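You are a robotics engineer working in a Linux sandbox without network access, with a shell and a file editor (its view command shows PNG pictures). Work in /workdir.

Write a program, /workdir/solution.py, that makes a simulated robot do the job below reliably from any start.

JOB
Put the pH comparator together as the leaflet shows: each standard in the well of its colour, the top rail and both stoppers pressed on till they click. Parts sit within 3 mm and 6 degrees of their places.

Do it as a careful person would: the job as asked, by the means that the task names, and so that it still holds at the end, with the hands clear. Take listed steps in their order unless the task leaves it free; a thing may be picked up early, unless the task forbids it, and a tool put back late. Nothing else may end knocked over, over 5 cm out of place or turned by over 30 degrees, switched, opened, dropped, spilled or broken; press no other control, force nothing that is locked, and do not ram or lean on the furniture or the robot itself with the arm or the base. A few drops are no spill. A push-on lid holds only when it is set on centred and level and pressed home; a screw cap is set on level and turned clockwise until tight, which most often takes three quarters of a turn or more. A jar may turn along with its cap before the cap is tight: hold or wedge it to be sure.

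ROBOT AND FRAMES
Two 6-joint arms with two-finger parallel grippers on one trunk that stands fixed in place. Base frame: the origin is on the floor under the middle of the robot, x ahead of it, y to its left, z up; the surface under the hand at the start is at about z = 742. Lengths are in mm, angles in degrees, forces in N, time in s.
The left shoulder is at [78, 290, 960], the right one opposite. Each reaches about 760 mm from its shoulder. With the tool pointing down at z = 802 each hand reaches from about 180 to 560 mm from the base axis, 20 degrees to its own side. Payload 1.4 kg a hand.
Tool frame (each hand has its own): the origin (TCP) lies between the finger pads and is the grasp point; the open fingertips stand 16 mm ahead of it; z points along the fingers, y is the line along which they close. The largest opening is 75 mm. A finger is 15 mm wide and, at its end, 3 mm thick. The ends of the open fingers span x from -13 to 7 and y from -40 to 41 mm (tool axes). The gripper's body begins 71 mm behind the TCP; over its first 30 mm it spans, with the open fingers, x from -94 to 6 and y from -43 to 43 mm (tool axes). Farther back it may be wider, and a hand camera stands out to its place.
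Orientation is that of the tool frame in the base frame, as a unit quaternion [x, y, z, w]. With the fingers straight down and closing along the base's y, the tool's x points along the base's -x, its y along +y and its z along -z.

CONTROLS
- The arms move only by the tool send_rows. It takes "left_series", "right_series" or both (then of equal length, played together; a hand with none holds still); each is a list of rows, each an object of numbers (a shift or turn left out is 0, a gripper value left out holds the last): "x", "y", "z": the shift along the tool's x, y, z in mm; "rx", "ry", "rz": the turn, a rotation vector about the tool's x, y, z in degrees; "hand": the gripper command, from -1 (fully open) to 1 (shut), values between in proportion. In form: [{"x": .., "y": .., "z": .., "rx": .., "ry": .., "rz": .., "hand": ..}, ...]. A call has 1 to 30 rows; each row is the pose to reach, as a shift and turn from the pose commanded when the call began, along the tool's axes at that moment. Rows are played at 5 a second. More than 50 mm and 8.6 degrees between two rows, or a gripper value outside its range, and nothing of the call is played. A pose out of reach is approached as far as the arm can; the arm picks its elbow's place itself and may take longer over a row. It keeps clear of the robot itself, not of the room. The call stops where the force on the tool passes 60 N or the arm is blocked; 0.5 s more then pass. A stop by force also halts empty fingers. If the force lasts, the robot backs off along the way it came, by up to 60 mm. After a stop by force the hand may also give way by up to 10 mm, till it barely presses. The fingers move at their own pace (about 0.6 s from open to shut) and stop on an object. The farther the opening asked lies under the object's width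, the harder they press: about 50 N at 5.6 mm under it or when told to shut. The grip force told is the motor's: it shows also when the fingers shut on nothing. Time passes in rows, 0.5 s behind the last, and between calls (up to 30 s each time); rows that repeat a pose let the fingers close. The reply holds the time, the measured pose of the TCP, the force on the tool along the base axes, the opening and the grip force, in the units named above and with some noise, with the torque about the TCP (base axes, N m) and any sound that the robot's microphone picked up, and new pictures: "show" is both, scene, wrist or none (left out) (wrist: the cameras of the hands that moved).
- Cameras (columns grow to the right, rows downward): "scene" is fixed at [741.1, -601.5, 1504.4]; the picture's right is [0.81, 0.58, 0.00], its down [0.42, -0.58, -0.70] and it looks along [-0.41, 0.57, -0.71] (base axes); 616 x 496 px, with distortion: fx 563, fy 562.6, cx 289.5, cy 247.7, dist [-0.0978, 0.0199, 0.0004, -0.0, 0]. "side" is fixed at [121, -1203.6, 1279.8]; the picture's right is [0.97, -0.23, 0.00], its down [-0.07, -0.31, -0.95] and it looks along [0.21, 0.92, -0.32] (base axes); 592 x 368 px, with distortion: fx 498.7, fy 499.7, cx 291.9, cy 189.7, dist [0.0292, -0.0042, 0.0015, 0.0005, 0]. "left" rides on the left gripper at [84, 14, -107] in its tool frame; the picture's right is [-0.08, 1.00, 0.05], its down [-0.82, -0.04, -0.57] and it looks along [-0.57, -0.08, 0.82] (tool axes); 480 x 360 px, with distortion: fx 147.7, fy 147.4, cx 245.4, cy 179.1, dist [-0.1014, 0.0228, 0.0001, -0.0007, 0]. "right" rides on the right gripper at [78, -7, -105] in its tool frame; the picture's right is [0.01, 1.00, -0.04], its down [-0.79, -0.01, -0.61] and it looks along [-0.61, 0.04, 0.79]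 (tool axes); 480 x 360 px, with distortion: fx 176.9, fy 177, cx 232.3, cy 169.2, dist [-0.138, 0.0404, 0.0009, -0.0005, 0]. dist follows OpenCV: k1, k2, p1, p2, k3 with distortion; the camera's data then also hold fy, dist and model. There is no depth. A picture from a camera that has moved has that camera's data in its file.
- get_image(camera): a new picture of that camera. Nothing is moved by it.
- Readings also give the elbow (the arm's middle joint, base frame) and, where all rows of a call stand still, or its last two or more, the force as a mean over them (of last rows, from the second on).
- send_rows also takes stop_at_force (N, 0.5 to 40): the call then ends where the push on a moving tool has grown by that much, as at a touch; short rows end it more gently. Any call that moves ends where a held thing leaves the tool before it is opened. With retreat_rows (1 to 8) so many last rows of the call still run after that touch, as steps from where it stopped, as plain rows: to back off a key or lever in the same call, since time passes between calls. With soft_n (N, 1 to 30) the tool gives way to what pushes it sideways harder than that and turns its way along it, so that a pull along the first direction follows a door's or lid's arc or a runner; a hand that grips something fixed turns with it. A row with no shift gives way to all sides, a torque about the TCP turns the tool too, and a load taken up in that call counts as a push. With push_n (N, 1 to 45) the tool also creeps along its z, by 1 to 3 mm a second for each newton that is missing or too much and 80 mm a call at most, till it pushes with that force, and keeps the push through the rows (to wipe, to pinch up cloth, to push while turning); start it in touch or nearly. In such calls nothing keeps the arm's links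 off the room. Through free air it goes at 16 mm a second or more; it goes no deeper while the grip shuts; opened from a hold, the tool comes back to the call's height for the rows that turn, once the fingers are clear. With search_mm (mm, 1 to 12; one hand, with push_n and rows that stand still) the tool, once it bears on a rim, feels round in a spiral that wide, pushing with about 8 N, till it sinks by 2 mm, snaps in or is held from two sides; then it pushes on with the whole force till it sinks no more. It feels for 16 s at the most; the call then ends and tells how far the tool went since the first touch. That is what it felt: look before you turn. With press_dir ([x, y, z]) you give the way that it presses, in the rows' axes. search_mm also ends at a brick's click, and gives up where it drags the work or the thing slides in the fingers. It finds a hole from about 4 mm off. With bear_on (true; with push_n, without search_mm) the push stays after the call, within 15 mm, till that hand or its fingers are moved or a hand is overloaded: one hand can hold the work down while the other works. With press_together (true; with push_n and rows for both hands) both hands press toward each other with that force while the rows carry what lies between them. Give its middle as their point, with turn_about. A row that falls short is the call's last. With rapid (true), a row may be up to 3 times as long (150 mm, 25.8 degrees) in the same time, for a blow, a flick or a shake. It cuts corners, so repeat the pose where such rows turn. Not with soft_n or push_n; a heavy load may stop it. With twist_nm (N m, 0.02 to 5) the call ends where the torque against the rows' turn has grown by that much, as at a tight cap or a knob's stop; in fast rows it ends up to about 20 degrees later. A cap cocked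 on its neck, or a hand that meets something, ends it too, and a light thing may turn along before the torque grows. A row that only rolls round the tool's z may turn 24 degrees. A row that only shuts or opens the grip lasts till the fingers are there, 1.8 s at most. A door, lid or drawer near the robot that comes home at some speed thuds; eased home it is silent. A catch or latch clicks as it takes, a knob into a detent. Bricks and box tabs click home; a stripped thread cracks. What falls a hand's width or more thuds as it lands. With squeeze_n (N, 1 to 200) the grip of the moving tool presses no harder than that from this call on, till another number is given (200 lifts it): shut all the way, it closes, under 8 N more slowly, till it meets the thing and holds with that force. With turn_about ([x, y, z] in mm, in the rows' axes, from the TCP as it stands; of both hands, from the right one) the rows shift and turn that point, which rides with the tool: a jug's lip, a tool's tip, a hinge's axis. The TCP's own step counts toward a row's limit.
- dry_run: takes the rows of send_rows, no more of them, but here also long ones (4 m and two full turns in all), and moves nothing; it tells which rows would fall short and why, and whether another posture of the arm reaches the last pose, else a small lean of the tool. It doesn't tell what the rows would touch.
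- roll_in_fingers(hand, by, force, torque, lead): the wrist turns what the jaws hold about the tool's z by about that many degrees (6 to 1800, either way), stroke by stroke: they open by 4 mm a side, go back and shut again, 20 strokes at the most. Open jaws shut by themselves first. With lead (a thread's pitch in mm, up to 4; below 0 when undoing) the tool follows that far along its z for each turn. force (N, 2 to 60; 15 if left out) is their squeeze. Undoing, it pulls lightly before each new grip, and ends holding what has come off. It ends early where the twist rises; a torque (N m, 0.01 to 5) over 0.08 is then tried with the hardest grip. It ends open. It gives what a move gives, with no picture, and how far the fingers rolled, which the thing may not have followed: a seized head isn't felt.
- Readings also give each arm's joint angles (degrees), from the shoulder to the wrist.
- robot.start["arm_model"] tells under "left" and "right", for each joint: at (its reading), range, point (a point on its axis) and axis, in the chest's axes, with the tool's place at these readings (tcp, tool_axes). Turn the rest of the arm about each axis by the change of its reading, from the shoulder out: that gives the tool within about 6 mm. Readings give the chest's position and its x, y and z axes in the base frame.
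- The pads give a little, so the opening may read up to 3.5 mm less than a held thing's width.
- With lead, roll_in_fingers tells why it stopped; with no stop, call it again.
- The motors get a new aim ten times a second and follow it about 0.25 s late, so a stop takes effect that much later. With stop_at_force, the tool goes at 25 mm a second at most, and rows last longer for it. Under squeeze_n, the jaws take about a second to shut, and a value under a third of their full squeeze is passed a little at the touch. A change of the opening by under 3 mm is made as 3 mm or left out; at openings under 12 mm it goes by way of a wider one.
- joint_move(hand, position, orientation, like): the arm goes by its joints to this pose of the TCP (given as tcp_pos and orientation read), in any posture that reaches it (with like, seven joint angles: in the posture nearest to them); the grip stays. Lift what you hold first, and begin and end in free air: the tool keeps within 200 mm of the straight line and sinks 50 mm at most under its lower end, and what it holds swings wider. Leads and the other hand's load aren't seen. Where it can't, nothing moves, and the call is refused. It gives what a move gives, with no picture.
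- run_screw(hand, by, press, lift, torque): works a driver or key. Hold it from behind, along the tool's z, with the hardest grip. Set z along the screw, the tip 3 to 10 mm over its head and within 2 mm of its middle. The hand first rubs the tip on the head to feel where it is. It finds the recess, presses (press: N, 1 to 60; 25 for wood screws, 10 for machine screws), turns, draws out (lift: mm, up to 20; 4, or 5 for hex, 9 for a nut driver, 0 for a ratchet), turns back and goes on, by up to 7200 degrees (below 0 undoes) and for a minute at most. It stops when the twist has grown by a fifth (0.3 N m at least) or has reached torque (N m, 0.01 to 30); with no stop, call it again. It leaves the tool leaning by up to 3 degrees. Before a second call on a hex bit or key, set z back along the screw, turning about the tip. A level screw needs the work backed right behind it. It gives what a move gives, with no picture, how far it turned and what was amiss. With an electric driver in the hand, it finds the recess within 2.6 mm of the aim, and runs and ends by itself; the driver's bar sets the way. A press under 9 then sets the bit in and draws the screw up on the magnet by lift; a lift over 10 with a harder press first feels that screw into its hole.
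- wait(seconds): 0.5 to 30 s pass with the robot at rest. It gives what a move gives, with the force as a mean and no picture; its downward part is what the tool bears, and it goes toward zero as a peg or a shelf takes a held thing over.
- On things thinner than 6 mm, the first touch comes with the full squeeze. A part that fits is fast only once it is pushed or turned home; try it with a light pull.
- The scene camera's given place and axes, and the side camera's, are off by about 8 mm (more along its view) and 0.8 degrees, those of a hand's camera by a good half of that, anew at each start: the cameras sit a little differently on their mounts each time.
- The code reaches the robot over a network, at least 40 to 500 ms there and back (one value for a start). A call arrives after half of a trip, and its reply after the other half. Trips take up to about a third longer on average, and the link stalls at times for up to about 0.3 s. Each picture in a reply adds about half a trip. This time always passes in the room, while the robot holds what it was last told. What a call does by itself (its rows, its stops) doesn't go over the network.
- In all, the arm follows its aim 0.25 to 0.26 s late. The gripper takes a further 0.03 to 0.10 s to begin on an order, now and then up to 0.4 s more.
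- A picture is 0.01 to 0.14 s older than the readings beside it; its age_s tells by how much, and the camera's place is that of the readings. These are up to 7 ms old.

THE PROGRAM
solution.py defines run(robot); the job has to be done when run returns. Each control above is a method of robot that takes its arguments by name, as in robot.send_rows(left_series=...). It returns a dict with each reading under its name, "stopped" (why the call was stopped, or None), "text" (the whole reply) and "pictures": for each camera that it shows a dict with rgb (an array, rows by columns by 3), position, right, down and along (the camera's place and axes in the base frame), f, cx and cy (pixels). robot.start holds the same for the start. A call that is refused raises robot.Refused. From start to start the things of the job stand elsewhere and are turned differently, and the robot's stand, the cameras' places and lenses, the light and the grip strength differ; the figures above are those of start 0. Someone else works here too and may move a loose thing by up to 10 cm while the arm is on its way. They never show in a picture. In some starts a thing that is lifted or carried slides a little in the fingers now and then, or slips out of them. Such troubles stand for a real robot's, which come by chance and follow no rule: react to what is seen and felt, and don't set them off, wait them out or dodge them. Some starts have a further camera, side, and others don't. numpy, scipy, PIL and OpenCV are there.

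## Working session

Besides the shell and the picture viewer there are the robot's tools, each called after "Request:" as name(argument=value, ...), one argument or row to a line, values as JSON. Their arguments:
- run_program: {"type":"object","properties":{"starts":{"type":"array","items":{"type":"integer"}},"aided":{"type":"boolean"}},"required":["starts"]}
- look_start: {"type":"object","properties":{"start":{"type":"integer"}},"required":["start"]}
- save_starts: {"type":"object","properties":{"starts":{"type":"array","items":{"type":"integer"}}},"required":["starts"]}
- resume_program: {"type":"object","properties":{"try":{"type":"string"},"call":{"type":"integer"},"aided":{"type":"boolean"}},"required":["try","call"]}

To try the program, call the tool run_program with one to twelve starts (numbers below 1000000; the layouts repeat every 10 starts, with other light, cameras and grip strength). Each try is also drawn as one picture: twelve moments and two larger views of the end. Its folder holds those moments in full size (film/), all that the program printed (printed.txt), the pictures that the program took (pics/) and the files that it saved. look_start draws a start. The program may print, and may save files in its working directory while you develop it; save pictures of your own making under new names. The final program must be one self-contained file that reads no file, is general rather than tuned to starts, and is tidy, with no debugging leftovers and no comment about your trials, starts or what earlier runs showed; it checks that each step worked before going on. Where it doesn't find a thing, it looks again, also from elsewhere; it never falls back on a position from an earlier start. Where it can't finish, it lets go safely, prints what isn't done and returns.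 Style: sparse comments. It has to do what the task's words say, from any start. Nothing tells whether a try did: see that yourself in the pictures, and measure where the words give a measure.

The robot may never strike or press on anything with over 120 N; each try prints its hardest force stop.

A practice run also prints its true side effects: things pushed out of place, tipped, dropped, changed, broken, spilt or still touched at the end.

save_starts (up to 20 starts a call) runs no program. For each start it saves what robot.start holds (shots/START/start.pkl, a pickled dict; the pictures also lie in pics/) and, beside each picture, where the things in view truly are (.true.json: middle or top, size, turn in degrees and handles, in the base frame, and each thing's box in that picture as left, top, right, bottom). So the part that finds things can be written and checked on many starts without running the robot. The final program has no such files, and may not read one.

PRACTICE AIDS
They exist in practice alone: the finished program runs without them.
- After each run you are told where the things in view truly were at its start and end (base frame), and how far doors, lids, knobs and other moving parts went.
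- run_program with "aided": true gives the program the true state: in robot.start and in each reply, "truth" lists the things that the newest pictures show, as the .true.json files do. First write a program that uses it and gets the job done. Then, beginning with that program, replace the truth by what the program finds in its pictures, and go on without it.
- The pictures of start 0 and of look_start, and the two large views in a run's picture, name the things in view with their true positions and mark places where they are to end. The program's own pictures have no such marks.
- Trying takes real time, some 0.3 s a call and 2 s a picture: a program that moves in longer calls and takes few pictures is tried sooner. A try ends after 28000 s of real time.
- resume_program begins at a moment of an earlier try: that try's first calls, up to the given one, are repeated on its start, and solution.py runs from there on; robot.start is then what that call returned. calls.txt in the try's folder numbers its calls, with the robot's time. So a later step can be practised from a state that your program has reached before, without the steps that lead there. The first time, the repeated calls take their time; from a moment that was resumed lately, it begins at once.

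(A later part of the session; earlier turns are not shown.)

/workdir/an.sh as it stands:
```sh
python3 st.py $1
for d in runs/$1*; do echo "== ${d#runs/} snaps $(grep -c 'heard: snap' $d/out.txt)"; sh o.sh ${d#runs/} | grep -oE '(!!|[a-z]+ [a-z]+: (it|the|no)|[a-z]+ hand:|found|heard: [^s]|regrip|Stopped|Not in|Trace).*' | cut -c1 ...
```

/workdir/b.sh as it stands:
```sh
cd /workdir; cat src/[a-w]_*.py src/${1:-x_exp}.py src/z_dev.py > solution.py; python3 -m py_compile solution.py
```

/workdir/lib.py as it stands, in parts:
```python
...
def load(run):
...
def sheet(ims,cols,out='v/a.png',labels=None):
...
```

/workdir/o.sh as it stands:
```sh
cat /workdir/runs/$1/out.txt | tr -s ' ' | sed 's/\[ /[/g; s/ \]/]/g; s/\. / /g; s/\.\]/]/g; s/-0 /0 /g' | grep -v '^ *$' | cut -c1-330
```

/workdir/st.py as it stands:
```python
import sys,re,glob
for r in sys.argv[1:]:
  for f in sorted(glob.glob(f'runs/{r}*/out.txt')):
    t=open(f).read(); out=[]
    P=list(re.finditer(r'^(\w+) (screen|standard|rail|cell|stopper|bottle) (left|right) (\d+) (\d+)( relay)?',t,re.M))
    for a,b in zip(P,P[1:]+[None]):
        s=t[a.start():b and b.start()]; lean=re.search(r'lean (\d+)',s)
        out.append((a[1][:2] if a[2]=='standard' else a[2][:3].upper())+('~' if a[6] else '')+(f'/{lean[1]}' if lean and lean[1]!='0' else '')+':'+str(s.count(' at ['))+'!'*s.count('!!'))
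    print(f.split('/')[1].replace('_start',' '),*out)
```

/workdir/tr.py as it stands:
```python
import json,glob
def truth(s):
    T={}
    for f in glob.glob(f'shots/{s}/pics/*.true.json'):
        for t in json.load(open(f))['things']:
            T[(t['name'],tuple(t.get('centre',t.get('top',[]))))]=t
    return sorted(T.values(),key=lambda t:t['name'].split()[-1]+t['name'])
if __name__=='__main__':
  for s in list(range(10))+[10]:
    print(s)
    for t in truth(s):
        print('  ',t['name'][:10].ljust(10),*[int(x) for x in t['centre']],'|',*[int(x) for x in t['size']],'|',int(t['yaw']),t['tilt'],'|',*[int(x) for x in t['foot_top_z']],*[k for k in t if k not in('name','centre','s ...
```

Request:
run_program(
  starts=[200,201,202,203,204,205,206,207,208,209,211,213],
)

```text
start 200: the program ran to its end; ended at 1310 s after 504 calls; force stops 0; side effects: none; picture: runs/053_start200/film.png
truly, at the start (base frame, mm): green standard middle [468.0, 286.0, 780.0], turned -167.0 degrees; purple standard middle [301.0, 206.0, 780.0], turned 159.0 degrees; orange standard middle [352.0, 274.0, 780.0], turned -172.0 degrees; blue standard middle [295.0, 268.0, 780.0], turned -149.0 degrees; red standard middle [417.0, 218.0, 780.0], turned 113.0 degrees; teal standard middle [407.0, 254.0, 780.0], turned 72.0 degrees; yellow standard middle [359.0, 212.0, 780.0], turned 149.0 degrees; opal screen middle [332.0, -287.0, 779.0], turned -81.0 degrees; comparator cell middle [510.0, -260.0, 775.0], turned -117.0 degrees; comparator cell middle [464.0, -303.0, 775.0], turned -138.0 degrees; indicator bottle middle [545.0, -316.0, 778.0], turned 158.0 degrees; top rail middle [342.0, -24.0, 764.0], turned -86.0 degrees; cell stopper middle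 [365.0, -193.0, 760.0], turned -65.0 degrees; cell stopper middle [382.0, -99.0, 760.0], turned 8.0 degrees; brown work board middle [446.0, -28.0, 755.0], turned -84.0 degrees; comparator block middle [472.0, -25.0, 785.0], turned -84.0 degrees
truly, at the end (base frame, mm): green standard middle [488.0, -24.0, 788.0], turned -157.0 degrees; purple standard middle [498.0, -116.0, 788.0], turned 79.0 degrees; orange standard middle [482.0, 38.0, 788.0], turned -133.0 degrees; blue standard middle [495.0, -85.0, 788.0], turned 140.0 degrees; red standard middle [480.0, 69.0, 788.0], turned 153.0 degrees; teal standard middle [492.0, -54.0, 788.0], turned 93.0 degrees; yellow standard middle [486.0, 7.0, 788.0], turned -162.0 degrees; opal screen middle [504.0, -22.0, 787.0], turned 96.0 degrees; comparator cell middle [446.0, -12.0, 783.0], turned -98.0 degrees; comparator cell middle [440.0, 50.0, 783.0], turned -97.0 degrees; indicator bottle middle [455.0, -97.0, 786.0], turned 168.0 degrees; top rail middle [489.0, -24.0, 821.0], turned -84.0 degrees; cell stopper middle [446.0, -12.0, 810.0], turned -65.0 degrees; cell stopper middle [440.0, 50.0, 810.0], turned 29.0 degrees
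The comparator is put together.

start 201: the program ran to its end; ended at 3042 s after 1049 calls; force stops 0; side effects: none; picture: runs/053_start201/film.png
truly, at the start (base frame, mm): green standard middle [527.0, 326.0, 770.0], turned -56.0 degrees; purple standard middle [563.0, 368.0, 770.0], turned 59.0 degrees; orange standard middle [464.0, 378.0, 770.0], turned 34.0 degrees; blue standard middle [519.0, 386.0, 770.0], turned -36.0 degrees; red standard middle [416.0, 311.0, 770.0], turned -153.0 degrees; teal standard middle [383.0, 365.0, 770.0], turned 88.0 degrees; yellow standard middle [472.0, 318.0, 770.0], turned -47.0 degrees; opal screen middle [482.0, -166.0, 769.0], turned 98.0 degrees; comparator cell middle [452.0, -141.0, 765.0], turned 152.0 degrees; comparator cell middle [546.0, -194.0, 765.0], turned 168.0 degrees; indicator bottle middle [604.0, -293.0, 761.0], turned 162.0 degrees; top rail middle [419.0, 170.0, 751.0], turned 108.0 degrees; cell stopper middle [674.0, -158.0, 750.0], turned -10.0 degrees; cell stopper middle [544.0, -299.0, 743.0], turned -167.0 degrees; brown work board middle [564.0, 91.0, 746.0], turned -82.0 degrees; comparator block middle [588.0, 94.0, 775.0], turned -82.0 degrees
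truly, at the end (base frame, mm): green standard middle [574.0, 86.0, 777.0], turned -38.0 degrees; purple standard middle [599.0, 0.0, 777.0], turned 68.0 degrees; orange standard middle [557.0, 143.0, 777.0], turned 42.0 degrees; blue standard middle [590.0, 29.0, 777.0], turned -28.0 degrees; red standard middle [548.0, 171.0, 777.0], turned -125.0 degrees; teal standard middle [582.0, 57.0, 777.0], turned 67.0 degrees; yellow standard middle [565.0, 114.0, 777.0], turned -28.0 degrees; opal screen middle [588.0, 90.0, 776.0], turned 106.0 degrees; comparator cell middle [514.0, 146.0, 773.0], turned -179.0 degrees; comparator cell middle [531.0, 89.0, 773.0], turned -127.0 degrees; indicator bottle middle [554.0, 11.0, 775.0], turned -159.0 degrees; top rail middle [573.0, 86.0, 809.0], turned 106.0 degrees; cell stopper middle [531.0, 89.0, 799.0], turned -94.0 degrees; cell stopper middle [514.0, 146.0, 799.0], turned -119.0 degrees
eaches the place to press
middle stopper: no hand reaches the place to press
middle stopper: no hand reaches the place to press
middle stopper: no hand reaches the place to press
middle stopper: no hand reaches the place to press
middle stopper: no hand reaches the place to press
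middle stopper: no hand reaches the place to press
middle stopper: no hand reaches the place to press
middle stopper: no hand reaches the place to press
middle stopper: no hand reaches the place to press
middle stopper: no hand reaches the place to press
middle stopper: no hand reaches the place to press
middle stopper: no hand reaches the place to press
middle stopper: no hand reaches the place to press
middle stopper: no hand reaches the place to press
middle stopper: no hand reaches the place to press
middle stopper: no hand reaches the place to press
middle stopper: no hand reaches the place to press
middle stopper: no hand reaches the place to press
middle stopper: no hand reaches the place to press
middle stopper: no hand reaches the place to press
middle stopper: no hand reaches the place to press
middle stopper: no hand reaches the place to press
middle stopper: no hand reaches the place to press
middle stopper: no hand reaches the place to press
middle stopper: no hand reaches the place to press
middle stopper: no hand reaches the place to press
middle stopper: no hand reaches the place to press
middle stopper: no hand reaches the place to press
middle stopper: no hand reaches the place to press
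middle stopper: no hand reaches the place to press
middle stopper: no hand reaches the place to press
middle stopper: no hand reaches the place to press
middle stopper: no hand reaches the place to press
middle stopper: no hand reaches the place to press
middle stopper: no hand reaches the place to press
middle stopper: no hand reaches the place to press
middle stopper: no hand reaches the place to press
middle stopper: no hand reaches the place to press
middle stopper: no hand reaches the place to press
middle stopper: no hand reaches the place to press
middle stopper: no hand reaches the place to press
middle stopper: no hand reaches the place to press
middle stopper: no hand reaches the place to press
middle stopper: no hand reaches the place to press
middle stopper: no hand reaches the place to press
middle stopper: no hand reaches the place to press
middle stopper: no hand can take it from there
middle stopper: right hand: the part slipped out
The comparator is put together.

start 202: the program ran to its end; ended at 1678 s after 646 calls; force stops 0; side effects: none; picture: runs/053_start202/film.png
truly, at the start (base frame, mm): green standard middle [553.0, 108.0, 766.0], turned 160.0 degrees; purple standard middle [452.0, 87.0, 766.0], turned 24.0 degrees; orange standard middle [503.0, 59.0, 766.0], turned -43.0 degrees; blue standard middle [510.0, 146.0, 766.0], turned -131.0 degrees; red standard middle [566.0, 144.0, 766.0], turned 142.0 degrees; teal standard middle [464.0, 126.0, 766.0], turned 79.0 degrees; yellow standard middle [608.0, 164.0, 766.0], turned -37.0 degrees; opal screen middle [436.0, -397.0, 766.0], turned 88.0 degrees; comparator cell middle [464.0, -494.0, 762.0], turned 161.0 degrees; comparator cell middle [416.0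, -218.0, 762.0], turned -73.0 degrees; indicator bottle middle [550.0, -542.0, 757.0], turned 23.0 degrees; top rail middle [453.0, -158.0, 751.0], turned 88.0 degrees; cell stopper middle [537.0, -327.0, 747.0], turned -16.0 degrees; cell stopper middle [486.0, -244.0, 747.0], turned 77.0 degrees
truly, at the end (base frame, mm): green standard middle [587.0, -155.0, 774.0], turned 124.0 degrees; purple standard middle [576.0, -244.0, 774.0], turned -41.0 degrees; orange standard middle [595.0, -95.0, 774.0], turned -89.0 degrees; blue standard middle [579.0, -214.0, 774.0], turned 176.0 degrees; red standard middle [599.0, -66.0, 774.0], turned 146.0 degrees; teal standard middle [583.0, -185.0, 774.0], turned 22.0 degrees; yellow standard middle [591.0, -126.0, 774.0], turned -62.0 degrees; opal screen middle [602.0, -156.0, 773.0], turned -98.0 degrees; comparator cell middle [558.0, -75.0, 769.0], turned -154.0 degrees; comparator cell middle [550.0, -135.0, 769.0], turned -89.0 degrees; indicator bottle middle [539.0, -217.0, 772.0], turned 47.0 degrees; top rail middle [587.0, -155.0, 806.0], turned -98.0 degrees; cell stopper middle [550.0, -135.0, 796.0], turned 99.0 degrees; cell stopper middle [558.0, -75.0, 796.0], turned 112.0 degrees
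top rail: it isn't in its place
The comparator is put together.

start 203: the program ran to its end; ended at 1389 s after 537 calls; force stops 0; side effects: none; picture: runs/053_start203/film.png
truly, at the start (base frame, mm): green standard middle [438.0, 276.0, 782.0], turned 120.0 degrees; purple standard middle [562.0, 246.0, 782.0], turned -86.0 degrees; orange standard middle [558.0, 306.0, 782.0], turned -140.0 degrees; blue standard middle [604.0, 336.0, 782.0], turned 45.0 degrees; red standard middle [486.0, 323.0, 782.0], turned -20.0 degrees; teal standard middle [496.0, 266.0, 782.0], turned -31.0 degrees; yellow standard middle [451.0, 239.0, 782.0], turned 77.0 degrees; opal screen middle [490.0, -255.0, 781.0], turned 107.0 degrees; comparator cell middle [543.0, -324.0, 777.0], turned 74.0 degrees; comparator cell middle [440.0, -342.0, 770.0], turned 47.0 degrees; indicator bottle middle [630.0, -398.0, 773.0], turned 150.0 degrees; top rail middle [501.0, 215.0, 760.0], turned 6.0 degrees; cell stopper middle [526.0, -164.0, 762.0], turned 165.0 degrees; cell stopper middle [425.0, -122.0, 755.0], turned -49.0 degrees
truly, at the end (base frame, mm): green standard middle [598.0, 14.0, 789.0], turned 129.0 degrees; purple standard middle [618.0, -73.0, 789.0], turned -107.0 degrees; orange standard middle [586.0, 71.0, 789.0], turned -132.0 degrees; blue standard middle [612.0, -44.0, 789.0], turned 43.0 degrees; red standard middle [579.0, 100.0, 789.0], turned -12.0 degrees; teal standard middle [605.0, -16.0, 789.0], turned -32.0 degrees; yellow standard middle [592.0, 43.0, 789.0], turned 85.0 degrees; opal screen middle [613.0, 16.0, 788.0], turned 102.0 degrees; comparator cell middle [556.0, 19.0, 785.0], turned 110.0 degrees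; comparator cell middle [544.0, 77.0, 785.0], turned 106.0 degrees; indicator bottle middle [574.0, -60.0, 787.0], turned 178.0 degrees; top rail middle [598.0, 13.0, 821.0], turned -78.0 degrees; cell stopper middle [556.0, 19.0, 811.0], turned -165.0 degrees; cell stopper middle [544.0, 77.0, 811.0], turned -68.0 degrees
The comparator is put together.

start 204: the program ran to its end; ended at 1410 s after 553 calls; force stops 0; side effects: none; picture: runs/053_start204/film.png
truly, at the start (base frame, mm): green standard middle [379.0, 253.0, 768.0], turned 15.0 degrees; purple standard middle [419.0, 327.0, 768.0], turned -93.0 degrees; orange standard middle [323.0, 240.0, 768.0], turned 67.0 degrees; blue standard middle [364.0, 313.0, 768.0], turned 87.0 degrees; red standard middle [251.0, 262.0, 768.0], turned 76.0 degrees; teal standard middle [268.0, 226.0, 768.0], turned 75.0 degrees; yellow standard middle [309.0, 300.0, 768.0], turned 163.0 degrees; opal screen middle [403.0, -250.0, 767.0], turned 100.0 degrees; comparator cell middle [369.0, -128.0, 763.0], turned 130.0 degrees; comparator cell middle [531.0, -214.0, 763.0], turned 61.0 degrees; indicator bottle middle [591.0, -258.0, 766.0], turned -95.0 degrees; top rail middle [308.0, 72.0, 751.0], turned -68.0 degrees; cell stopper middle [408.0, -385.0, 740.0], turned -42.0 degrees; cell stopper middle [308.0, -151.0, 740.0], turned -133.0 degrees; brown work board middle [442.0, 19.0, 743.0], turned -76.0 degrees; comparator block middle [466.0, 25.0, 772.0], turned -76.0 degrees
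truly, at the end (base frame, mm): green standard middle [483.0, 29.0, 775.0], turned 46.0 degrees; purple standard middle [506.0, -60.0, 775.0], turned -92.0 degrees; orange standard middle [468.0, 87.0, 775.0], turned 137.0 degrees; blue standard middle [498.0, -30.0, 775.0], turned 76.0 degrees; red standard middle [460.0, 117.0, 775.0], turned 166.0 degrees; teal standard middle [491.0, 0.0, 775.0], turned 5.0 degrees; yellow standard middle [476.0, 58.0, 775.0], turned 123.0 degrees; opal screen middle [499.0, 32.0, 774.0], turned 104.0 degrees; comparator cell middle [439.0, 34.0, 770.0], turned 112.0 degrees; comparator cell middle [425.0, 93.0, 770.0], turned 90.0 degrees; indicator bottle middle [461.0, -47.0, 773.0], turned -65.0 degrees; top rail middle [483.0, 29.0, 808.0], turned -75.0 degrees; cell stopper middle [425.0, 93.0, 797.0], turned 45.0 degrees; cell stopper middle [439.0, 34.0, 797.0], turned -73.0 degrees
top rail: it isn't where it was
The comparator is put together.

start 205: the program ran to its end; ended at 1316 s after 516 calls; force stops 0; side effects: none; picture: runs/053_start205/film.png
truly, at the start (base frame, mm): green standard middle [335.0, 217.0, 783.0], turned 12.0 degrees; purple standard middle [400.0, 162.0, 783.0], turned -66.0 degrees; orange standard middle [457.0, 169.0, 783.0], turned -68.0 degrees; blue standard middle [463.0, 211.0, 783.0], turned -41.0 degrees; red standard middle [401.0, 203.0, 783.0], turned -50.0 degrees; teal standard middle [342.0, 155.0, 783.0], turned -113.0 degrees; yellow standard middle [507.0, 238.0, 783.0], turned 179.0 degrees; opal screen middle [404.0, -339.0, 782.0], turned 97.0 degrees; comparator cell middle [352.0, -188.0, 778.0], turned -4.0 degrees; comparator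 cell middle [509.0, -337.0, 778.0], turned 38.0 degrees; indicator bottle middle [513.0, -471.0, 773.0], turned -177.0 degrees; top rail middle [398.0, -69.0, 766.0], turned 97.0 degrees; cell stopper middle [430.0, -306.0, 762.0], turned -54.0 degrees; cell stopper middle [536.0, -245.0, 762.0], turned 114.0 degrees; brown work board middle [492.0, -74.0, 758.0], turned -83.0 degrees; comparator block middle [517.0, -71.0, 787.0], turned -83.0 degrees
truly, at the end (base frame, mm): green standard middle [516.0, -74.0, 790.0], turned -40.0 degrees; purple standard middle [524.0, -166.0, 790.0], turned -129.0 degrees; orange standard middle [511.0, -13.0, 790.0], turned -50.0 degrees; blue standard middle [521.0, -135.0, 790.0], turned -86.0 degrees; red standard middle [508.0, 18.0, 790.0], turned -25.0 degrees; teal standard middle [519.0, -105.0, 790.0], turned -165.0 degrees; yellow standard middle [513.0, -44.0, 790.0], turned 177.0 degrees; opal screen middle [531.0, -73.0, 789.0], turned -85.0 degrees; comparator cell middle [468.0, -1.0, 785.0], turned -17.0 degrees; comparator cell middle [473.0, -63.0, 785.0], turned 65.0 degrees; indicator bottle middle [480.0, -146.0, 788.0], turned -141.0 degrees; top rail middle [516.0, -74.0, 823.0], turned -85.0 degrees; cell stopper middle [468.0, -1.0, 812.0], turned -16.0 degrees; cell stopper middle [473.0, -63.0, 812.0], turned 41.0 degrees
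The comparator is put together.

start 206: the program ran to its end; ended at 1333 s after 501 calls; force stops 0; side effects: none; picture: runs/053_start206/film.png
truly, at the start (base frame, mm): green standard middle [329.0, 269.0, 782.0], turned -92.0 degrees; purple standard middle [356.0, 233.0, 782.0], turned -80.0 degrees; orange standard middle [288.0, 195.0, 782.0], turned -154.0 degrees; blue standard middle [288.0, 284.0, 782.0], turned 19.0 degrees; red standard middle [411.0, 215.0, 782.0], turned 111.0 degrees; teal standard middle [458.0, 315.0, 782.0], turned 42.0 degrees; yellow standard middle [402.0, 305.0, 782.0], turned 65.0 degrees; opal screen middle [382.0, -255.0, 781.0], turned 95.0 degrees; comparator cell middle [433.0, -367.0, 777.0], turned -125.0 degrees; comparator cell middle [563.0, -254.0, 777.0], turned 128.0 degrees; indicator bottle middle [472.0, -406.0, 772.0], turned 41.0 degrees; top rail middle [348.0, -6.0, 765.0], turned 107.0 degrees; cell stopper middle [512.0, -152.0, 761.0], turned 18.0 degrees; cell stopper middle [412.0, -235.0, 761.0], turned 15.0 degrees; brown work board middle [462.0, 3.0, 757.0], turned -80.0 degrees; comparator block middle [486.0, 7.0, 786.0], turned -80.0 degrees
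truly, at the end (base frame, mm): green standard middle [503.0, 10.0, 789.0], turned -32.0 degrees; purple standard middle [520.0, -80.0, 789.0], turned -129.0 degrees; orange standard middle [492.0, 71.0, 789.0], turned -74.0 degrees; blue standard middle [515.0, -50.0, 789.0], turned -41.0 degrees; red standard middle [487.0, 101.0, 789.0], turned 151.0 degrees; teal standard middle [509.0, -20.0, 789.0], turned 52.0 degrees; yellow standard middle [498.0, 40.0, 789.0], turned 74.0 degrees; opal screen middle [519.0, 12.0, 788.0], turned 100.0 degrees; comparator cell middle [449.0, 78.0, 784.0], turned -75.0 degrees; comparator cell middle [460.0, 18.0, 784.0], turned 159.0 degrees; indicator bottle middle [475.0, -66.0, 787.0], turned 62.0 degrees; top rail middle [503.0, 10.0, 822.0], turned -79.0 degrees; cell stopper middle [449.0, 78.0, 811.0], turned -2.0 degrees; cell stopper middle [460.0, 18.0, 811.0], turned 45.0 degrees
The comparator is put together.

start 207: the program ran to its end; ended at 1112 s after 462 calls; force stops 0; side effects: none; picture: runs/053_start207/film.png
truly, at the start (base frame, mm): green standard middle [472.0, 45.0, 768.0], turned 61.0 degrees; purple standard middle [528.0, 38.0, 768.0], turned 63.0 degrees; orange standard middle [472.0, 135.0, 768.0], turned -129.0 degrees; blue standard middle [396.0, 71.0, 768.0], turned 177.0 degrees; red standard middle [423.0, 113.0, 768.0], turned 40.0 degrees; teal standard middle [592.0, 92.0, 768.0], turned 168.0 degrees; yellow standard middle [533.0, 127.0, 768.0], turned 70.0 degrees; opal screen middle [355.0, -434.0, 767.0], turned 83.0 degrees; comparator cell middle [376.0, -578.0, 756.0], turned 18.0 degrees; comparator cell middle [423.0, -366.0, 764.0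], turned -118.0 degrees; indicator bottle middle [483.0, -545.0, 766.0], turned -101.0 degrees; top rail middle [416.0, -106.0, 752.0], turned -83.0 degrees; cell stopper middle [324.0, -269.0, 741.0], turned 39.0 degrees; cell stopper middle [308.0, -523.0, 748.0], turned -28.0 degrees
truly, at the end (base frame, mm): green standard middle [544.0, -207.0, 776.0], turned 11.0 degrees; purple standard middle [534.0, -298.0, 776.0], turned 13.0 degrees; orange standard middle [552.0, -147.0, 776.0], turned -177.0 degrees; blue standard middle [537.0, -267.0, 776.0], turned 127.0 degrees; red standard middle [556.0, -117.0, 776.0], turned -1.0 degrees; teal standard middle [541.0, -238.0, 776.0], turned 118.0 degrees; yellow standard middle [548.0, -178.0, 776.0], turned 20.0 degrees; opal screen middle [560.0, -209.0, 775.0], turned -97.0 degrees; comparator cell middle [514.0, -127.0, 771.0], turned 68.0 degrees; comparator cell middle [506.0, -188.0, 771.0], turned -97.0 degrees; indicator bottle middle [496.0, -271.0, 774.0], turned -81.0 degrees; top rail middle [544.0, -208.0, 808.0], turned 83.0 degrees; cell stopper middle [506.0, -188.0, 798.0], turned 69.0 degrees; cell stopper middle [514.0, -127.0, 798.0], turned 61.0 degrees; comparator block middle [528.0, -206.0, 773.0], turned -97.0 degrees
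The comparator is put together.

start 208: the program ran to its end; ended at 1637 s after 579 calls; force stops 0; side effects: none; picture: runs/053_start208/film.png
truly, at the start (base frame, mm): green standard middle [327.0, 181.0, 770.0], turned -56.0 degrees; purple standard middle [384.0, 240.0, 770.0], turned -79.0 degrees; orange standard middle [381.0, 202.0, 770.0], turned 115.0 degrees; blue standard middle [495.0, 237.0, 770.0], turned -127.0 degrees; red standard middle [440.0, 238.0, 770.0], turned 7.0 degrees; teal standard middle [329.0, 241.0, 770.0], turned 31.0 degrees; yellow standard middle [438.0, 178.0, 770.0], turned 2.0 degrees; opal screen middle [316.0, -298.0, 769.0], turned 89.0 degrees; comparator cell middle [522.0, -360.0, 766.0], turned 114.0 degrees; comparator cell middle [352.0, -267.0, 766.0], turned 4.0 degrees; indicator bottle middle [378.0, -491.0, 761.0], turned -137.0 degrees; top rail middle [340.0, -37.0, 755.0], turned 89.0 degrees; cell stopper middle [414.0, -346.0, 751.0], turned -151.0 degrees; cell stopper middle [307.0, -48.0, 751.0], turned 30.0 degrees; brown work board middle [437.0, -58.0, 746.0], turned -91.0 degrees; comparator block middle [461.0, -59.0, 775.0], turned -91.0 degrees
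truly, at the end (base frame, mm): green standard middle [477.0, -59.0, 778.0], turned -121.0 degrees; purple standard middle [475.0, -148.0, 778.0], turned -139.0 degrees; orange standard middle [479.0, 0.0, 778.0], turned 146.0 degrees; blue standard middle [476.0, -119.0, 778.0], turned -127.0 degrees; red standard middle [480.0, 30.0, 778.0], turned 27.0 degrees; teal standard middle [477.0, -89.0, 778.0], turned 91.0 degrees; yellow standard middle [478.0, -30.0, 778.0], turned 22.0 degrees; opal screen middle [492.0, -59.0, 777.0], turned 89.0 degrees; comparator cell middle [440.0, 16.0, 773.0], turned 168.0 degrees; comparator cell middle [438.0, -43.0, 773.0], turned -17.0 degrees; indicator bottle middle [436.0, -124.0, 776.0], turned -97.0 degrees; top rail middle [477.0, -59.0, 809.0], turned 88.0 degrees; cell stopper middle [440.0, 16.0, 799.0], turned -105.0 degrees; cell stopper middle [438.0, -43.0, 799.0], turned -9.0 degrees
top rail: it wasn't between the fingers
The comparator is put together.

start 209: the program ran to its end; ended at 1506 s after 575 calls; force stops 0; side effects: none; picture: runs/053_start209/film.png
truly, at the start (base frame, mm): green standard middle [478.0, 34.0, 772.0], turned -117.0 degrees; purple standard middle [596.0, 16.0, 772.0], turned -5.0 degrees; orange standard middle [537.0, 25.0, 772.0], turned -94.0 degrees; blue standard middle [463.0, 88.0, 772.0], turned 154.0 degrees; red standard middle [603.0, 107.0, 772.0], turned 154.0 degrees; teal standard middle [665.0, 70.0, 772.0], turned -161.0 degrees; yellow standard middle [547.0, 89.0, 772.0], turned 173.0 degrees; opal screen middle [397.0, -474.0, 771.0], turned 81.0 degrees; comparator cell middle [465.0, -402.0, 767.0], turned -130.0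 degrees; comparator cell middle [384.0, -369.0, 767.0], turned -36.0 degrees; indicator bottle middle [458.0, -519.0, 770.0], turned -126.0 degrees; top rail middle [447.0, -191.0, 755.0], turned 76.0 degrees; cell stopper middle [392.0, -250.0, 751.0], turned -67.0 degrees; cell stopper middle [438.0, -483.0, 751.0], turned -135.0 degrees; brown work board middle [561.0, -236.0, 746.0], turned -99.0 degrees; comparator block middle [586.0, -240.0, 777.0], turned -99.0 degrees
truly, at the end (base frame, mm): green standard middle [601.0, -243.0, 780.0], turned -167.0 degrees; purple standard middle [586.0, -337.0, 780.0], turned -45.0 degrees; orange standard middle [611.0, -180.0, 780.0], turned -134.0 degrees; blue standard middle [591.0, -305.0, 780.0], turned 107.0 degrees; red standard middle [616.0, -148.0, 780.0], turned 114.0 degrees; teal standard middle [596.0, -275.0, 780.0], turned 148.0 degrees; yellow standard middle [606.0, -211.0, 780.0], turned 133.0 degrees; opal screen middle [616.0, -246.0, 779.0], turned -99.0 degrees; comparator cell middle [561.0, -220.0, 775.0], turned -120.0 degrees; comparator cell middle [572.0, -157.0, 775.0], turned 4.0 degrees; indicator bottle middle [547.0, -307.0, 778.0], turned -96.0 degrees; top rail middle [601.0, -243.0, 814.0], turned 81.0 degrees; cell stopper middle [572.0, -157.0, 803.0], turned -37.0 degrees; cell stopper middle [561.0, -220.0, 803.0], turned -85.0 degrees
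The comparator is put together.

start 211: the program ran to its end; ended at 2138 s after 818 calls; force stops 0; side effects: none; picture: runs/053_start211/film.png
truly, at the start (base frame, mm): green standard middle [527.0, 326.0, 770.0], turned -56.0 degrees; purple standard middle [563.0, 368.0, 770.0], turned 59.0 degrees; orange standard middle [464.0, 378.0, 770.0], turned 34.0 degrees; blue standard middle [519.0, 386.0, 770.0], turned -36.0 degrees; red standard middle [416.0, 311.0, 770.0], turned -153.0 degrees; teal standard middle [383.0, 365.0, 770.0], turned 88.0 degrees; yellow standard middle [472.0, 318.0, 770.0], turned -47.0 degrees; opal screen middle [482.0, -166.0, 769.0], turned 98.0 degrees; comparator cell middle [452.0, -141.0, 765.0], turned 152.0 degrees; comparator cell middle [546.0, -194.0, 765.0], turned 168.0 degrees; indicator bottle middle [604.0, -293.0, 761.0], turned 162.0 degrees; top rail middle [419.0, 170.0, 751.0], turned 108.0 degrees; cell stopper middle [674.0, -158.0, 750.0], turned -10.0 degrees; cell stopper middle [544.0, -299.0, 743.0], turned -167.0 degrees
truly, at the end (base frame, mm): green standard middle [586.0, 95.0, 777.0], turned -41.0 degrees; purple standard middle [607.0, 8.0, 777.0], turned 75.0 degrees; orange standard middle [573.0, 153.0, 777.0], turned 45.0 degrees; blue standard middle [600.0, 37.0, 777.0], turned -30.0 degrees; red standard middle [565.0, 182.0, 777.0], turned -127.0 degrees; teal standard middle [593.0, 66.0, 777.0], turned 64.0 degrees; yellow standard middle [579.0, 124.0, 777.0], turned -31.0 degrees; opal screen middle [601.0, 98.0, 776.0], turned 103.0 degrees; comparator cell middle [530.0, 158.0, 773.0], turned -173.0 degrees; comparator cell middle [544.0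, 100.0, 773.0], turned -167.0 degrees; indicator bottle middle [563.0, 21.0, 775.0], turned -132.0 degrees; top rail middle [586.0, 95.0, 809.0], turned 103.0 degrees; cell stopper middle [544.0, 100.0, 799.0], turned 17.0 degrees; cell stopper middle [530.0, 158.0, 799.0], turned -116.0 degrees
truly, parts that move: sample intake cupboard right drawer slides from 0 (shut) to 312 (open) mm: 0 at the start, 0 to 0 on the way, 0 at the end
outer stopper: it isn't in its place
outer cell: it wasn't between the fingers
outer cell: the block isn't where it was
outer cell: the block isn't where it was
outer cell: the block isn't where it was
outer cell: the block isn't where it was
outer cell: no hand reaches the place to press
indicator bottle: it isn't where it was
The comparator is put together.

start 213: the program ran to its end; ended at 1429 s after 539 calls; force stops 0; side effects: none; picture: runs/053_start213/film.png
truly, at the start (base frame, mm): green standard middle [438.0, 276.0, 782.0], turned 120.0 degrees; purple standard middle [562.0, 246.0, 782.0], turned -86.0 degrees; orange standard middle [558.0, 306.0, 782.0], turned -140.0 degrees; blue standard middle [604.0, 336.0, 782.0], turned 45.0 degrees; red standard middle [486.0, 323.0, 782.0], turned -20.0 degrees; teal standard middle [496.0, 266.0, 782.0], turned -31.0 degrees; yellow standard middle [451.0, 239.0, 782.0], turned 77.0 degrees; opal screen middle [490.0, -255.0, 781.0], turned 107.0 degrees; comparator cell middle [543.0, -324.0, 777.0], turned 74.0 degrees; comparator cell middle [440.0, -342.0, 770.0], turned 47.0 degrees; indicator bottle middle [630.0, -398.0, 773.0], turned 150.0 degrees; top rail middle [501.0, 215.0, 760.0], turned 6.0 degrees; cell stopper middle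 [526.0, -164.0, 762.0], turned 165.0 degrees; cell stopper middle [425.0, -122.0, 755.0], turned -49.0 degrees
truly, at the end (base frame, mm): green standard middle [596.0, 7.0, 789.0], turned 124.0 degrees; purple standard middle [611.0, -80.0, 789.0], turned -122.0 degrees; orange standard middle [587.0, 66.0, 789.0], turned -136.0 degrees; blue standard middle [606.0, -51.0, 789.0], turned 42.0 degrees; red standard middle [583.0, 95.0, 789.0], turned -14.0 degrees; teal standard middle [601.0, -22.0, 789.0], turned -36.0 degrees; yellow standard middle [592.0, 37.0, 789.0], turned 92.0 degrees; opal screen middle [611.0, 10.0, 788.0], turned 99.0 degrees; comparator cell middle [555.0, 15.0, 785.0], turned 105.0 degrees; comparator cell middle [546.0, 73.0, 785.0], turned 103.0 degrees; indicator bottle middle [568.0, -65.0, 787.0], turned 175.0 degrees; top rail middle [597.0, 7.0, 821.0], turned -81.0 degrees; cell stopper middle [555.0, 15.0, 811.0], turned -159.0 degrees; cell stopper middle [546.0, 73.0, 811.0], turned -62.0 degrees
The comparator is put together.
```

```bash
cd /workdir; for s in 201 211 202 208; do echo "== $s"; uniq -c runs/053_start$s/printed.txt; done; ls runs/053_start211 runs/053_start211/film; ls runs/053_start211/pics | wc -l;  ls runs/053_start211/pics | tail -4
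```

```text
== 201
      1 middle stopper: it wasn't between the fingers
     53 middle stopper: no hand reaches the place to press
      1 middle stopper: no hand can take it from there
      1 middle stopper: it wasn't between the fingers
      1 middle stopper: it isn't in its place
      1 middle stopper: the fingers don't get down round it
      1 middle stopper: it isn't in its place
     48 middle stopper: no hand reaches the place to press
      1 middle stopper: no hand can take it from there
      1 middle stopper: right hand: the part slipped out
      1 The comparator is put together.
== 211
      1 outer stopper: it isn't in its place
      1 outer cell: it wasn't between the fingers
      4 outer cell: the block isn't where it was
      1 outer cell: no hand reaches the place to press
      1 indicator bottle: it isn't where it was
      1 The comparator is put together.
== 202
      1 top rail: it isn't in its place
      1 The comparator is put together.
== 208
      1 top rail: it wasn't between the fingers
      1 The comparator is put together.
runs/053_start211:
calls.txt
film
film.png
pics
printed.txt
solution.py

runs/053_start211/film:
00_0s.png
01_57s.png
02_103s.png
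03_183s.png
04_330s.png
05_464s.png
06_716s.png
07_936s.png
08_1155s.png
09_1457s.png
10_1737s.png
11_2138s.png
490
874_right.json
874_right.png
879_left.json
879_left.png
```

View /workdir/runs/053_start211/film.png

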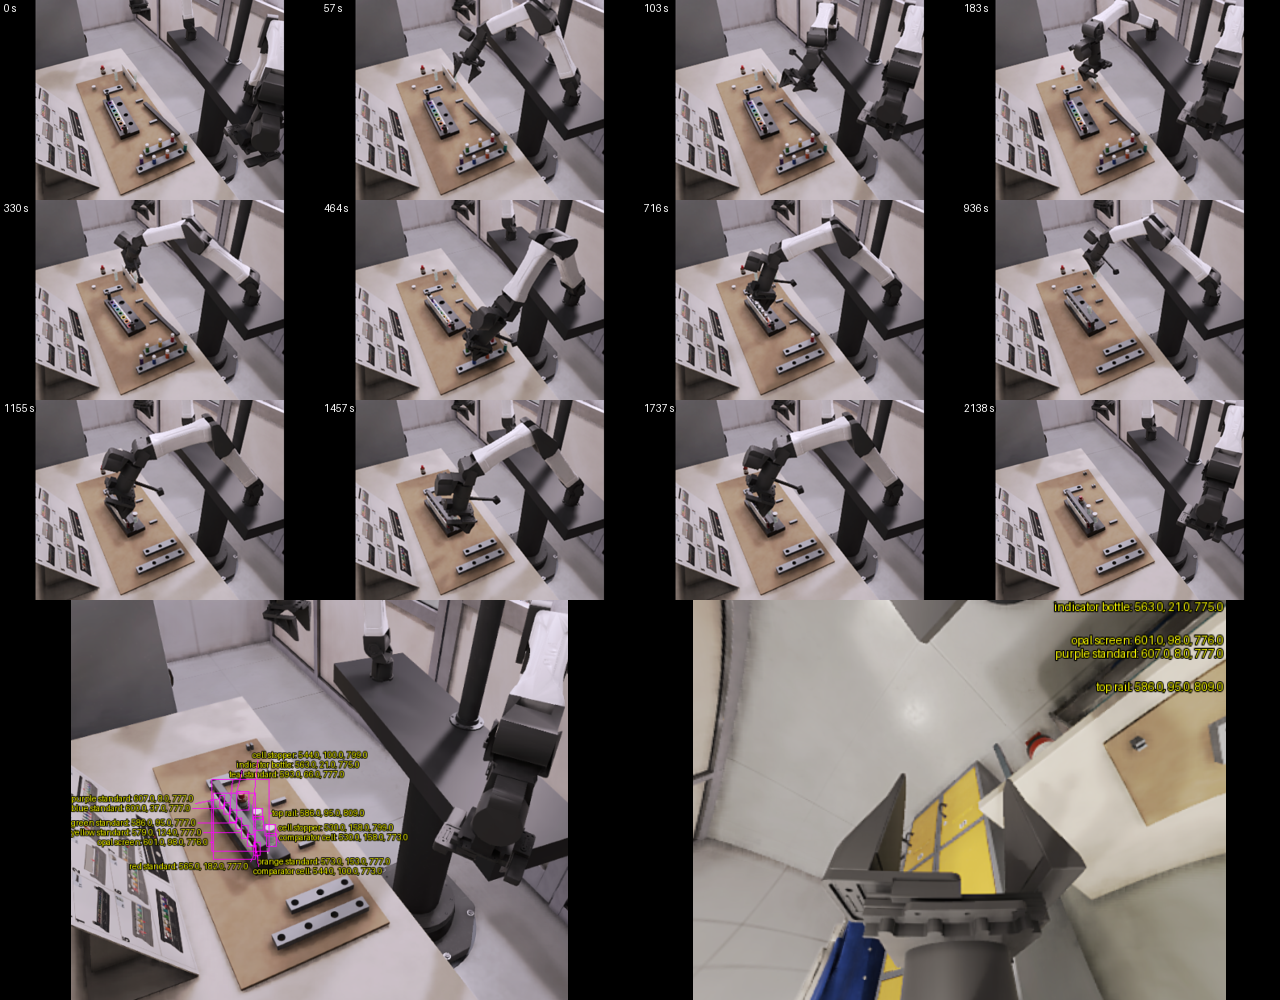

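```bash
cd /workdir && cp -r src dev/src_ctx11b && sh b.sh x_full
```

```text
(no output)
```

Request:
run_program(
  starts=[201,211,202],
)

```text
start 201: the program ran to its end; ended at 1302 s after 491 calls; force stops 0; side effects: none; picture: runs/054_start201/film.png
truly, at the start (base frame, mm): green standard middle [527.0, 326.0, 770.0], turned -56.0 degrees; purple standard middle [563.0, 368.0, 770.0], turned 59.0 degrees; orange standard middle [464.0, 378.0, 770.0], turned 34.0 degrees; blue standard middle [519.0, 386.0, 770.0], turned -36.0 degrees; red standard middle [416.0, 311.0, 770.0], turned -153.0 degrees; teal standard middle [383.0, 365.0, 770.0], turned 88.0 degrees; yellow standard middle [472.0, 318.0, 770.0], turned -47.0 degrees; opal screen middle [482.0, -166.0, 769.0], turned 98.0 degrees; comparator cell middle [452.0, -141.0, 765.0], turned 152.0 degrees; comparator cell middle [546.0, -194.0, 765.0], turned 168.0 degrees; indicator bottle middle [604.0, -293.0, 761.0], turned 162.0 degrees; top rail middle [419.0, 170.0, 751.0], turned 108.0 degrees; cell stopper middle [674.0, -158.0, 750.0], turned -10.0 degrees; cell stopper middle [544.0, -299.0, 743.0], turned -167.0 degrees; brown work board middle [564.0, 91.0, 746.0], turned -82.0 degrees; comparator block middle [588.0, 94.0, 775.0], turned -82.0 degrees
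truly, at the end (base frame, mm): green standard middle [584.0, 92.0, 777.0], turned -38.0 degrees; purple standard middle [608.0, 6.0, 777.0], turned 67.0 degrees; orange standard middle [569.0, 150.0, 777.0], turned 42.0 degrees; blue standard middle [600.0, 35.0, 777.0], turned -29.0 degrees; red standard middle [561.0, 179.0, 777.0], turned -126.0 degrees; teal standard middle [593.0, 64.0, 777.0], turned 66.0 degrees; yellow standard middle [577.0, 121.0, 777.0], turned -30.0 degrees; opal screen middle [599.0, 97.0, 776.0], turned 105.0 degrees; comparator cell middle [527.0, 154.0, 773.0], turned -178.0 degrees; comparator cell middle [542.0, 97.0, 773.0], turned -164.0 degrees; indicator bottle middle [564.0, 18.0, 775.0], turned -160.0 degrees; top rail middle [585.0, 93.0, 809.0], turned 105.0 degrees; cell stopper middle [542.0, 97.0, 799.0], turned 18.0 degrees; cell stopper middle [527.0, 154.0, 799.0], turned -121.0 degrees
DONE cpu 118 pics 103

start 211: the program ran to its end; ended at 1207 s after 483 calls; force stops 0; side effects: none; picture: runs/054_start211/film.png
truly, at the start (base frame, mm): green standard middle [527.0, 326.0, 770.0], turned -56.0 degrees; purple standard middle [563.0, 368.0, 770.0], turned 59.0 degrees; orange standard middle [464.0, 378.0, 770.0], turned 34.0 degrees; blue standard middle [519.0, 386.0, 770.0], turned -36.0 degrees; red standard middle [416.0, 311.0, 770.0], turned -153.0 degrees; teal standard middle [383.0, 365.0, 770.0], turned 88.0 degrees; yellow standard middle [472.0, 318.0, 770.0], turned -47.0 degrees; opal screen middle [482.0, -166.0, 769.0], turned 98.0 degrees; comparator cell middle [452.0, -141.0, 765.0], turned 152.0 degrees; comparator cell middle [546.0, -194.0, 765.0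], turned 168.0 degrees; indicator bottle middle [604.0, -293.0, 761.0], turned 162.0 degrees; top rail middle [419.0, 170.0, 751.0], turned 108.0 degrees; cell stopper middle [674.0, -158.0, 750.0], turned -10.0 degrees; cell stopper middle [544.0, -299.0, 743.0], turned -167.0 degrees
truly, at the end (base frame, mm): green standard middle [584.0, 92.0, 777.0], turned -39.0 degrees; purple standard middle [607.0, 6.0, 777.0], turned 77.0 degrees; orange standard middle [569.0, 150.0, 777.0], turned 41.0 degrees; blue standard middle [600.0, 35.0, 777.0], turned -29.0 degrees; red standard middle [561.0, 179.0, 777.0], turned -123.0 degrees; teal standard middle [592.0, 64.0, 777.0], turned 66.0 degrees; yellow standard middle [576.0, 121.0, 777.0], turned -29.0 degrees; opal screen middle [599.0, 96.0, 776.0], turned 105.0 degrees; comparator cell middle [526.0, 155.0, 773.0], turned -176.0 degrees; comparator cell middle [542.0, 97.0, 773.0], turned -164.0 degrees; indicator bottle middle [563.0, 18.0, 775.0], turned -161.0 degrees; top rail middle [584.0, 93.0, 809.0], turned 105.0 degrees; cell stopper middle [542.0, 97.0, 799.0], turned 21.0 degrees; cell stopper middle [526.0, 155.0, 799.0], turned -120.0 degrees
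DONE cpu 132 pics 109

start 202: the program ran to its end; ended at 1900 s after 732 calls; force stops 0; side effects: none; picture: runs/054_start202/film.png
truly, at the start (base frame, mm): green standard middle [553.0, 108.0, 766.0], turned 160.0 degrees; purple standard middle [452.0, 87.0, 766.0], turned 24.0 degrees; orange standard middle [503.0, 59.0, 766.0], turned -43.0 degrees; blue standard middle [510.0, 146.0, 766.0], turned -131.0 degrees; red standard middle [566.0, 144.0, 766.0], turned 142.0 degrees; teal standard middle [464.0, 126.0, 766.0], turned 79.0 degrees; yellow standard middle [608.0, 164.0, 766.0], turned -37.0 degrees; opal screen middle [436.0, -397.0, 766.0], turned 88.0 degrees; comparator cell middle [464.0, -494.0, 762.0], turned 161.0 degrees; comparator cell middle [416.0, -218.0, 762.0], turned -73.0 degrees; indicator bottle middle [550.0, -542.0, 757.0], turned 23.0 degrees; top rail middle [453.0, -158.0, 751.0], turned 88.0 degrees; cell stopper middle [537.0, -327.0, 747.0], turned -16.0 degrees; cell stopper middle [486.0, -244.0, 747.0], turned 77.0 degrees
truly, at the end (base frame, mm): green standard middle [588.0, -156.0, 774.0], turned 115.0 degrees; purple standard middle [576.0, -245.0, 774.0], turned -41.0 degrees; orange standard middle [596.0, -96.0, 774.0], turned -88.0 degrees; blue standard middle [580.0, -215.0, 774.0], turned 175.0 degrees; red standard middle [599.0, -67.0, 774.0], turned 147.0 degrees; teal standard middle [584.0, -186.0, 774.0], turned 24.0 degrees; yellow standard middle [591.0, -127.0, 774.0], turned -62.0 degrees; opal screen middle [603.0, -157.0, 773.0], turned -97.0 degrees; comparator cell middle [558.0, -76.0, 769.0], turned -154.0 degrees; comparator cell middle [550.0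, -136.0, 769.0], turned -68.0 degrees; indicator bottle middle [540.0, -218.0, 772.0], turned 57.0 degrees; top rail middle [588.0, -156.0, 806.0], turned -97.0 degrees; cell stopper middle [550.0, -136.0, 796.0], turned 100.0 degrees; cell stopper middle [558.0, -76.0, 796.0], turned 113.0 degrees
DONE cpu 164 pics 135
```

```bash
cd /workdir && sh an.sh 054; ls runs/053_start201/pics/*.png | wc -l; cat runs/053_start201/pics/$(ls runs/053_start201/pics | grep json | sed -n 100p); echo; cat > t11.py <<'E'
from lib import *
def pics(run):
    F=sorted(glob.glob(run+'/pics/*.png'),key=lambda f:int(f.split('/')[-1].split('_')[0]))
    return F
if __name__=='__main__':
    F=pics(sys.argv[1]); sel=eval(sys.argv[2]); S=float(sys.argv[3]); cols=int(sys.argv[4]); box=eval(sys.argv[5]) if len(sys.argv)>5 else (0,0,480,360)
    ims=[cv2.resize(np.array(Image.open(F[k]).convert('RGB').crop(box)),None,fx=S,fy=S,interpolation=cv2.INTER_AREA if S<1 else cv2.INTER_CUBIC) for k in sel]
    sheet(ims,cols,labels=[f'{k} '+F[k].split('/')[-1][:-4] for k in sel])
E
python3 t11.py runs/053_start201 'range(88,118)' 0.8 6 '(80,30,400,270)'
```

```text
054 201 SCR:1 pu:1 bl:1 te:1 gr:1 ye:1 or:1 re:1 RAI/3:1 CEL:1 CEL:1 STO:1 STO:1 BOT:1
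054 202 SCR:5! SCR:1 pu:3 bl:1 te:1 gr:1 ye:2 or:1 re:1 RAI:2 RAI/3:1 CEL:1 CEL:2 STO:1 STO:5 BOT:1
054 211 SCR:1 pu:1 bl:2 te:1 gr:1 ye:1 or:1 re:1 RAI/3:1 CEL:1 CEL:1 STO:1 STO:1 BOT:1
== 054_start201 snaps 3

== 054_start202 snaps 3
 1 regrip [3.3 5.8 5 -0.8 -0.2 0.3] | 1 regrip [1.7 4.4 3.9 -0.4 -0.2 0] | 1 regrip [3.6 4.9 5.8 -0.7 -0.2 0.1] | 1 regrip [4 4.2 4.7 -0.5 -0.1 0.1] | 1 !! it got away from the fingers| 1 opal screen: it got away from the fingers| 1 found [-13 2 52] 0 -186|
== 054_start211 snaps 3

328
{"position": [458.1, 133.1, 904.4], "right": [-0.4127, 0.9091, 0.0564], "down": [0.5038, 0.1762, 0.8457], "along": [0.7589, 0.3774, -0.5307], "f": 160.2, "cx": 236.3, "cy": 183.7, "fy": 160.2, "dist": [-0.0884, 0.0296, 0.0001, 0.0005, 0], "model": "radial", "age_s": 0.11}
```

View /workdir/v/a.png

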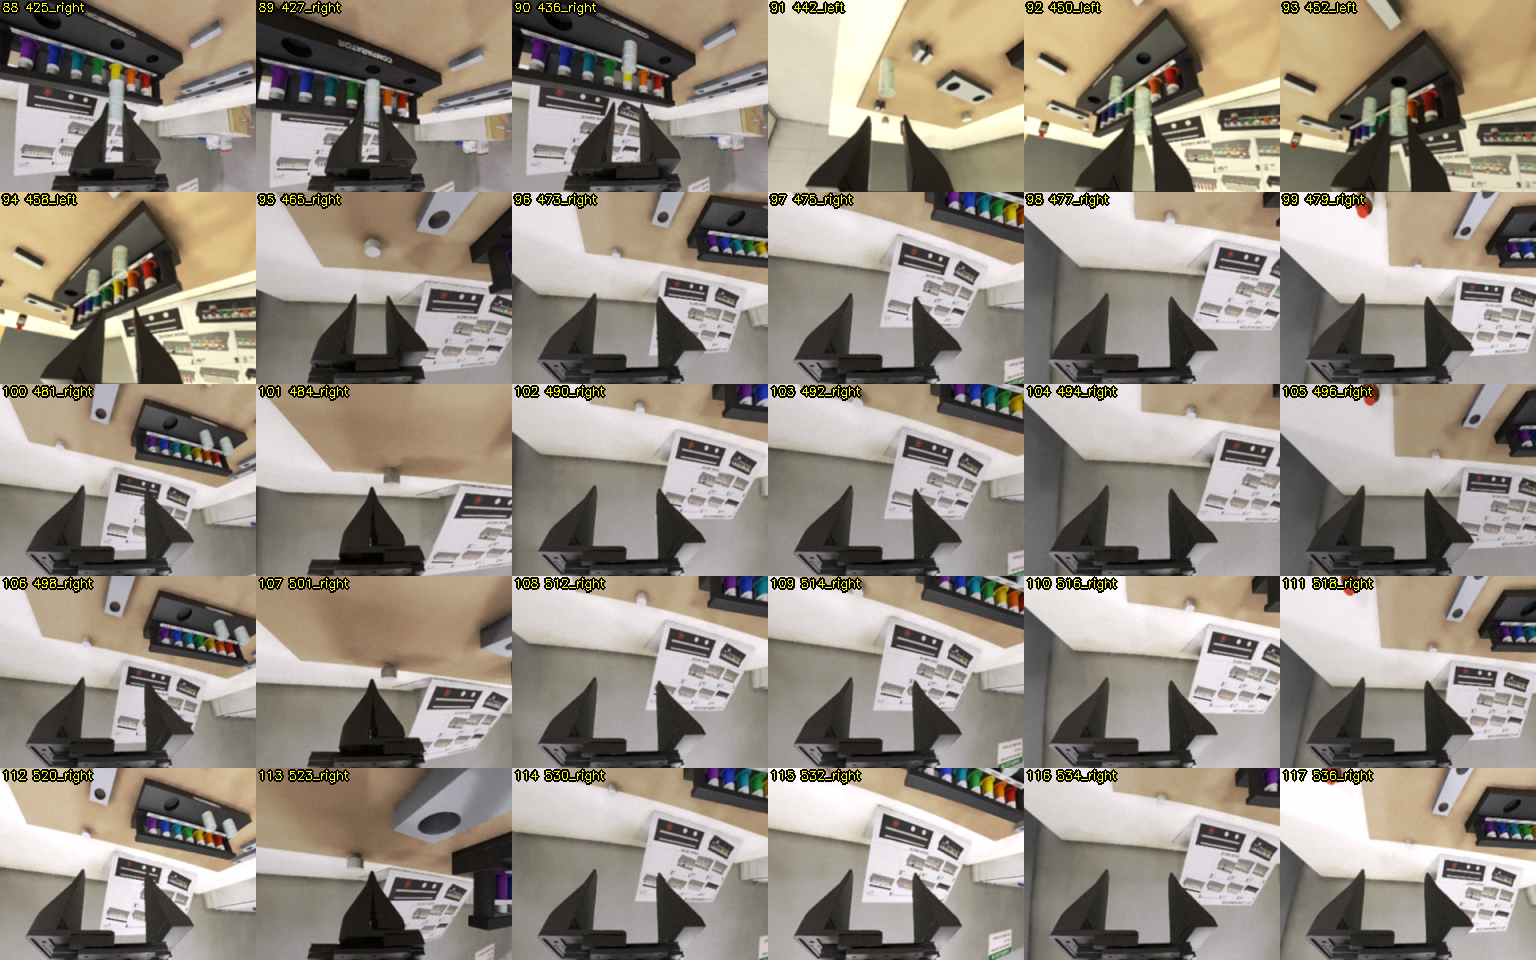

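```bash
cd /workdir && python3 - <<'E'
from t11 import *
F=pics('runs/053_start201'); print([k for k,f in enumerate(F) if k>117 and json.load(open(f[:-3]+'json'))['position'][2]<915])
F=pics('runs/053_start211'); print([k for k,f in enumerate(F) if k>90 and json.load(open(f[:-3]+'json'))['position'][2]<915])
E
python3 t11.py runs/053_start201 "[k for k,f in enumerate(F) if k>117 and json.load(open(f[:-3]+'json'))['position'][2]<925][:36]" 0.8 6 '(80,30,400,270)'
```

```text
[192, 193, 223, 304, 316, 317, 318, 319, 321, 322, 323, 324]
[91, 92, 93, 94, 95, 99, 100, 101, 102, 141, 178, 179, 180, 181, 182, 232, 238, 239, 240, 241, 242, 243, 244]
```

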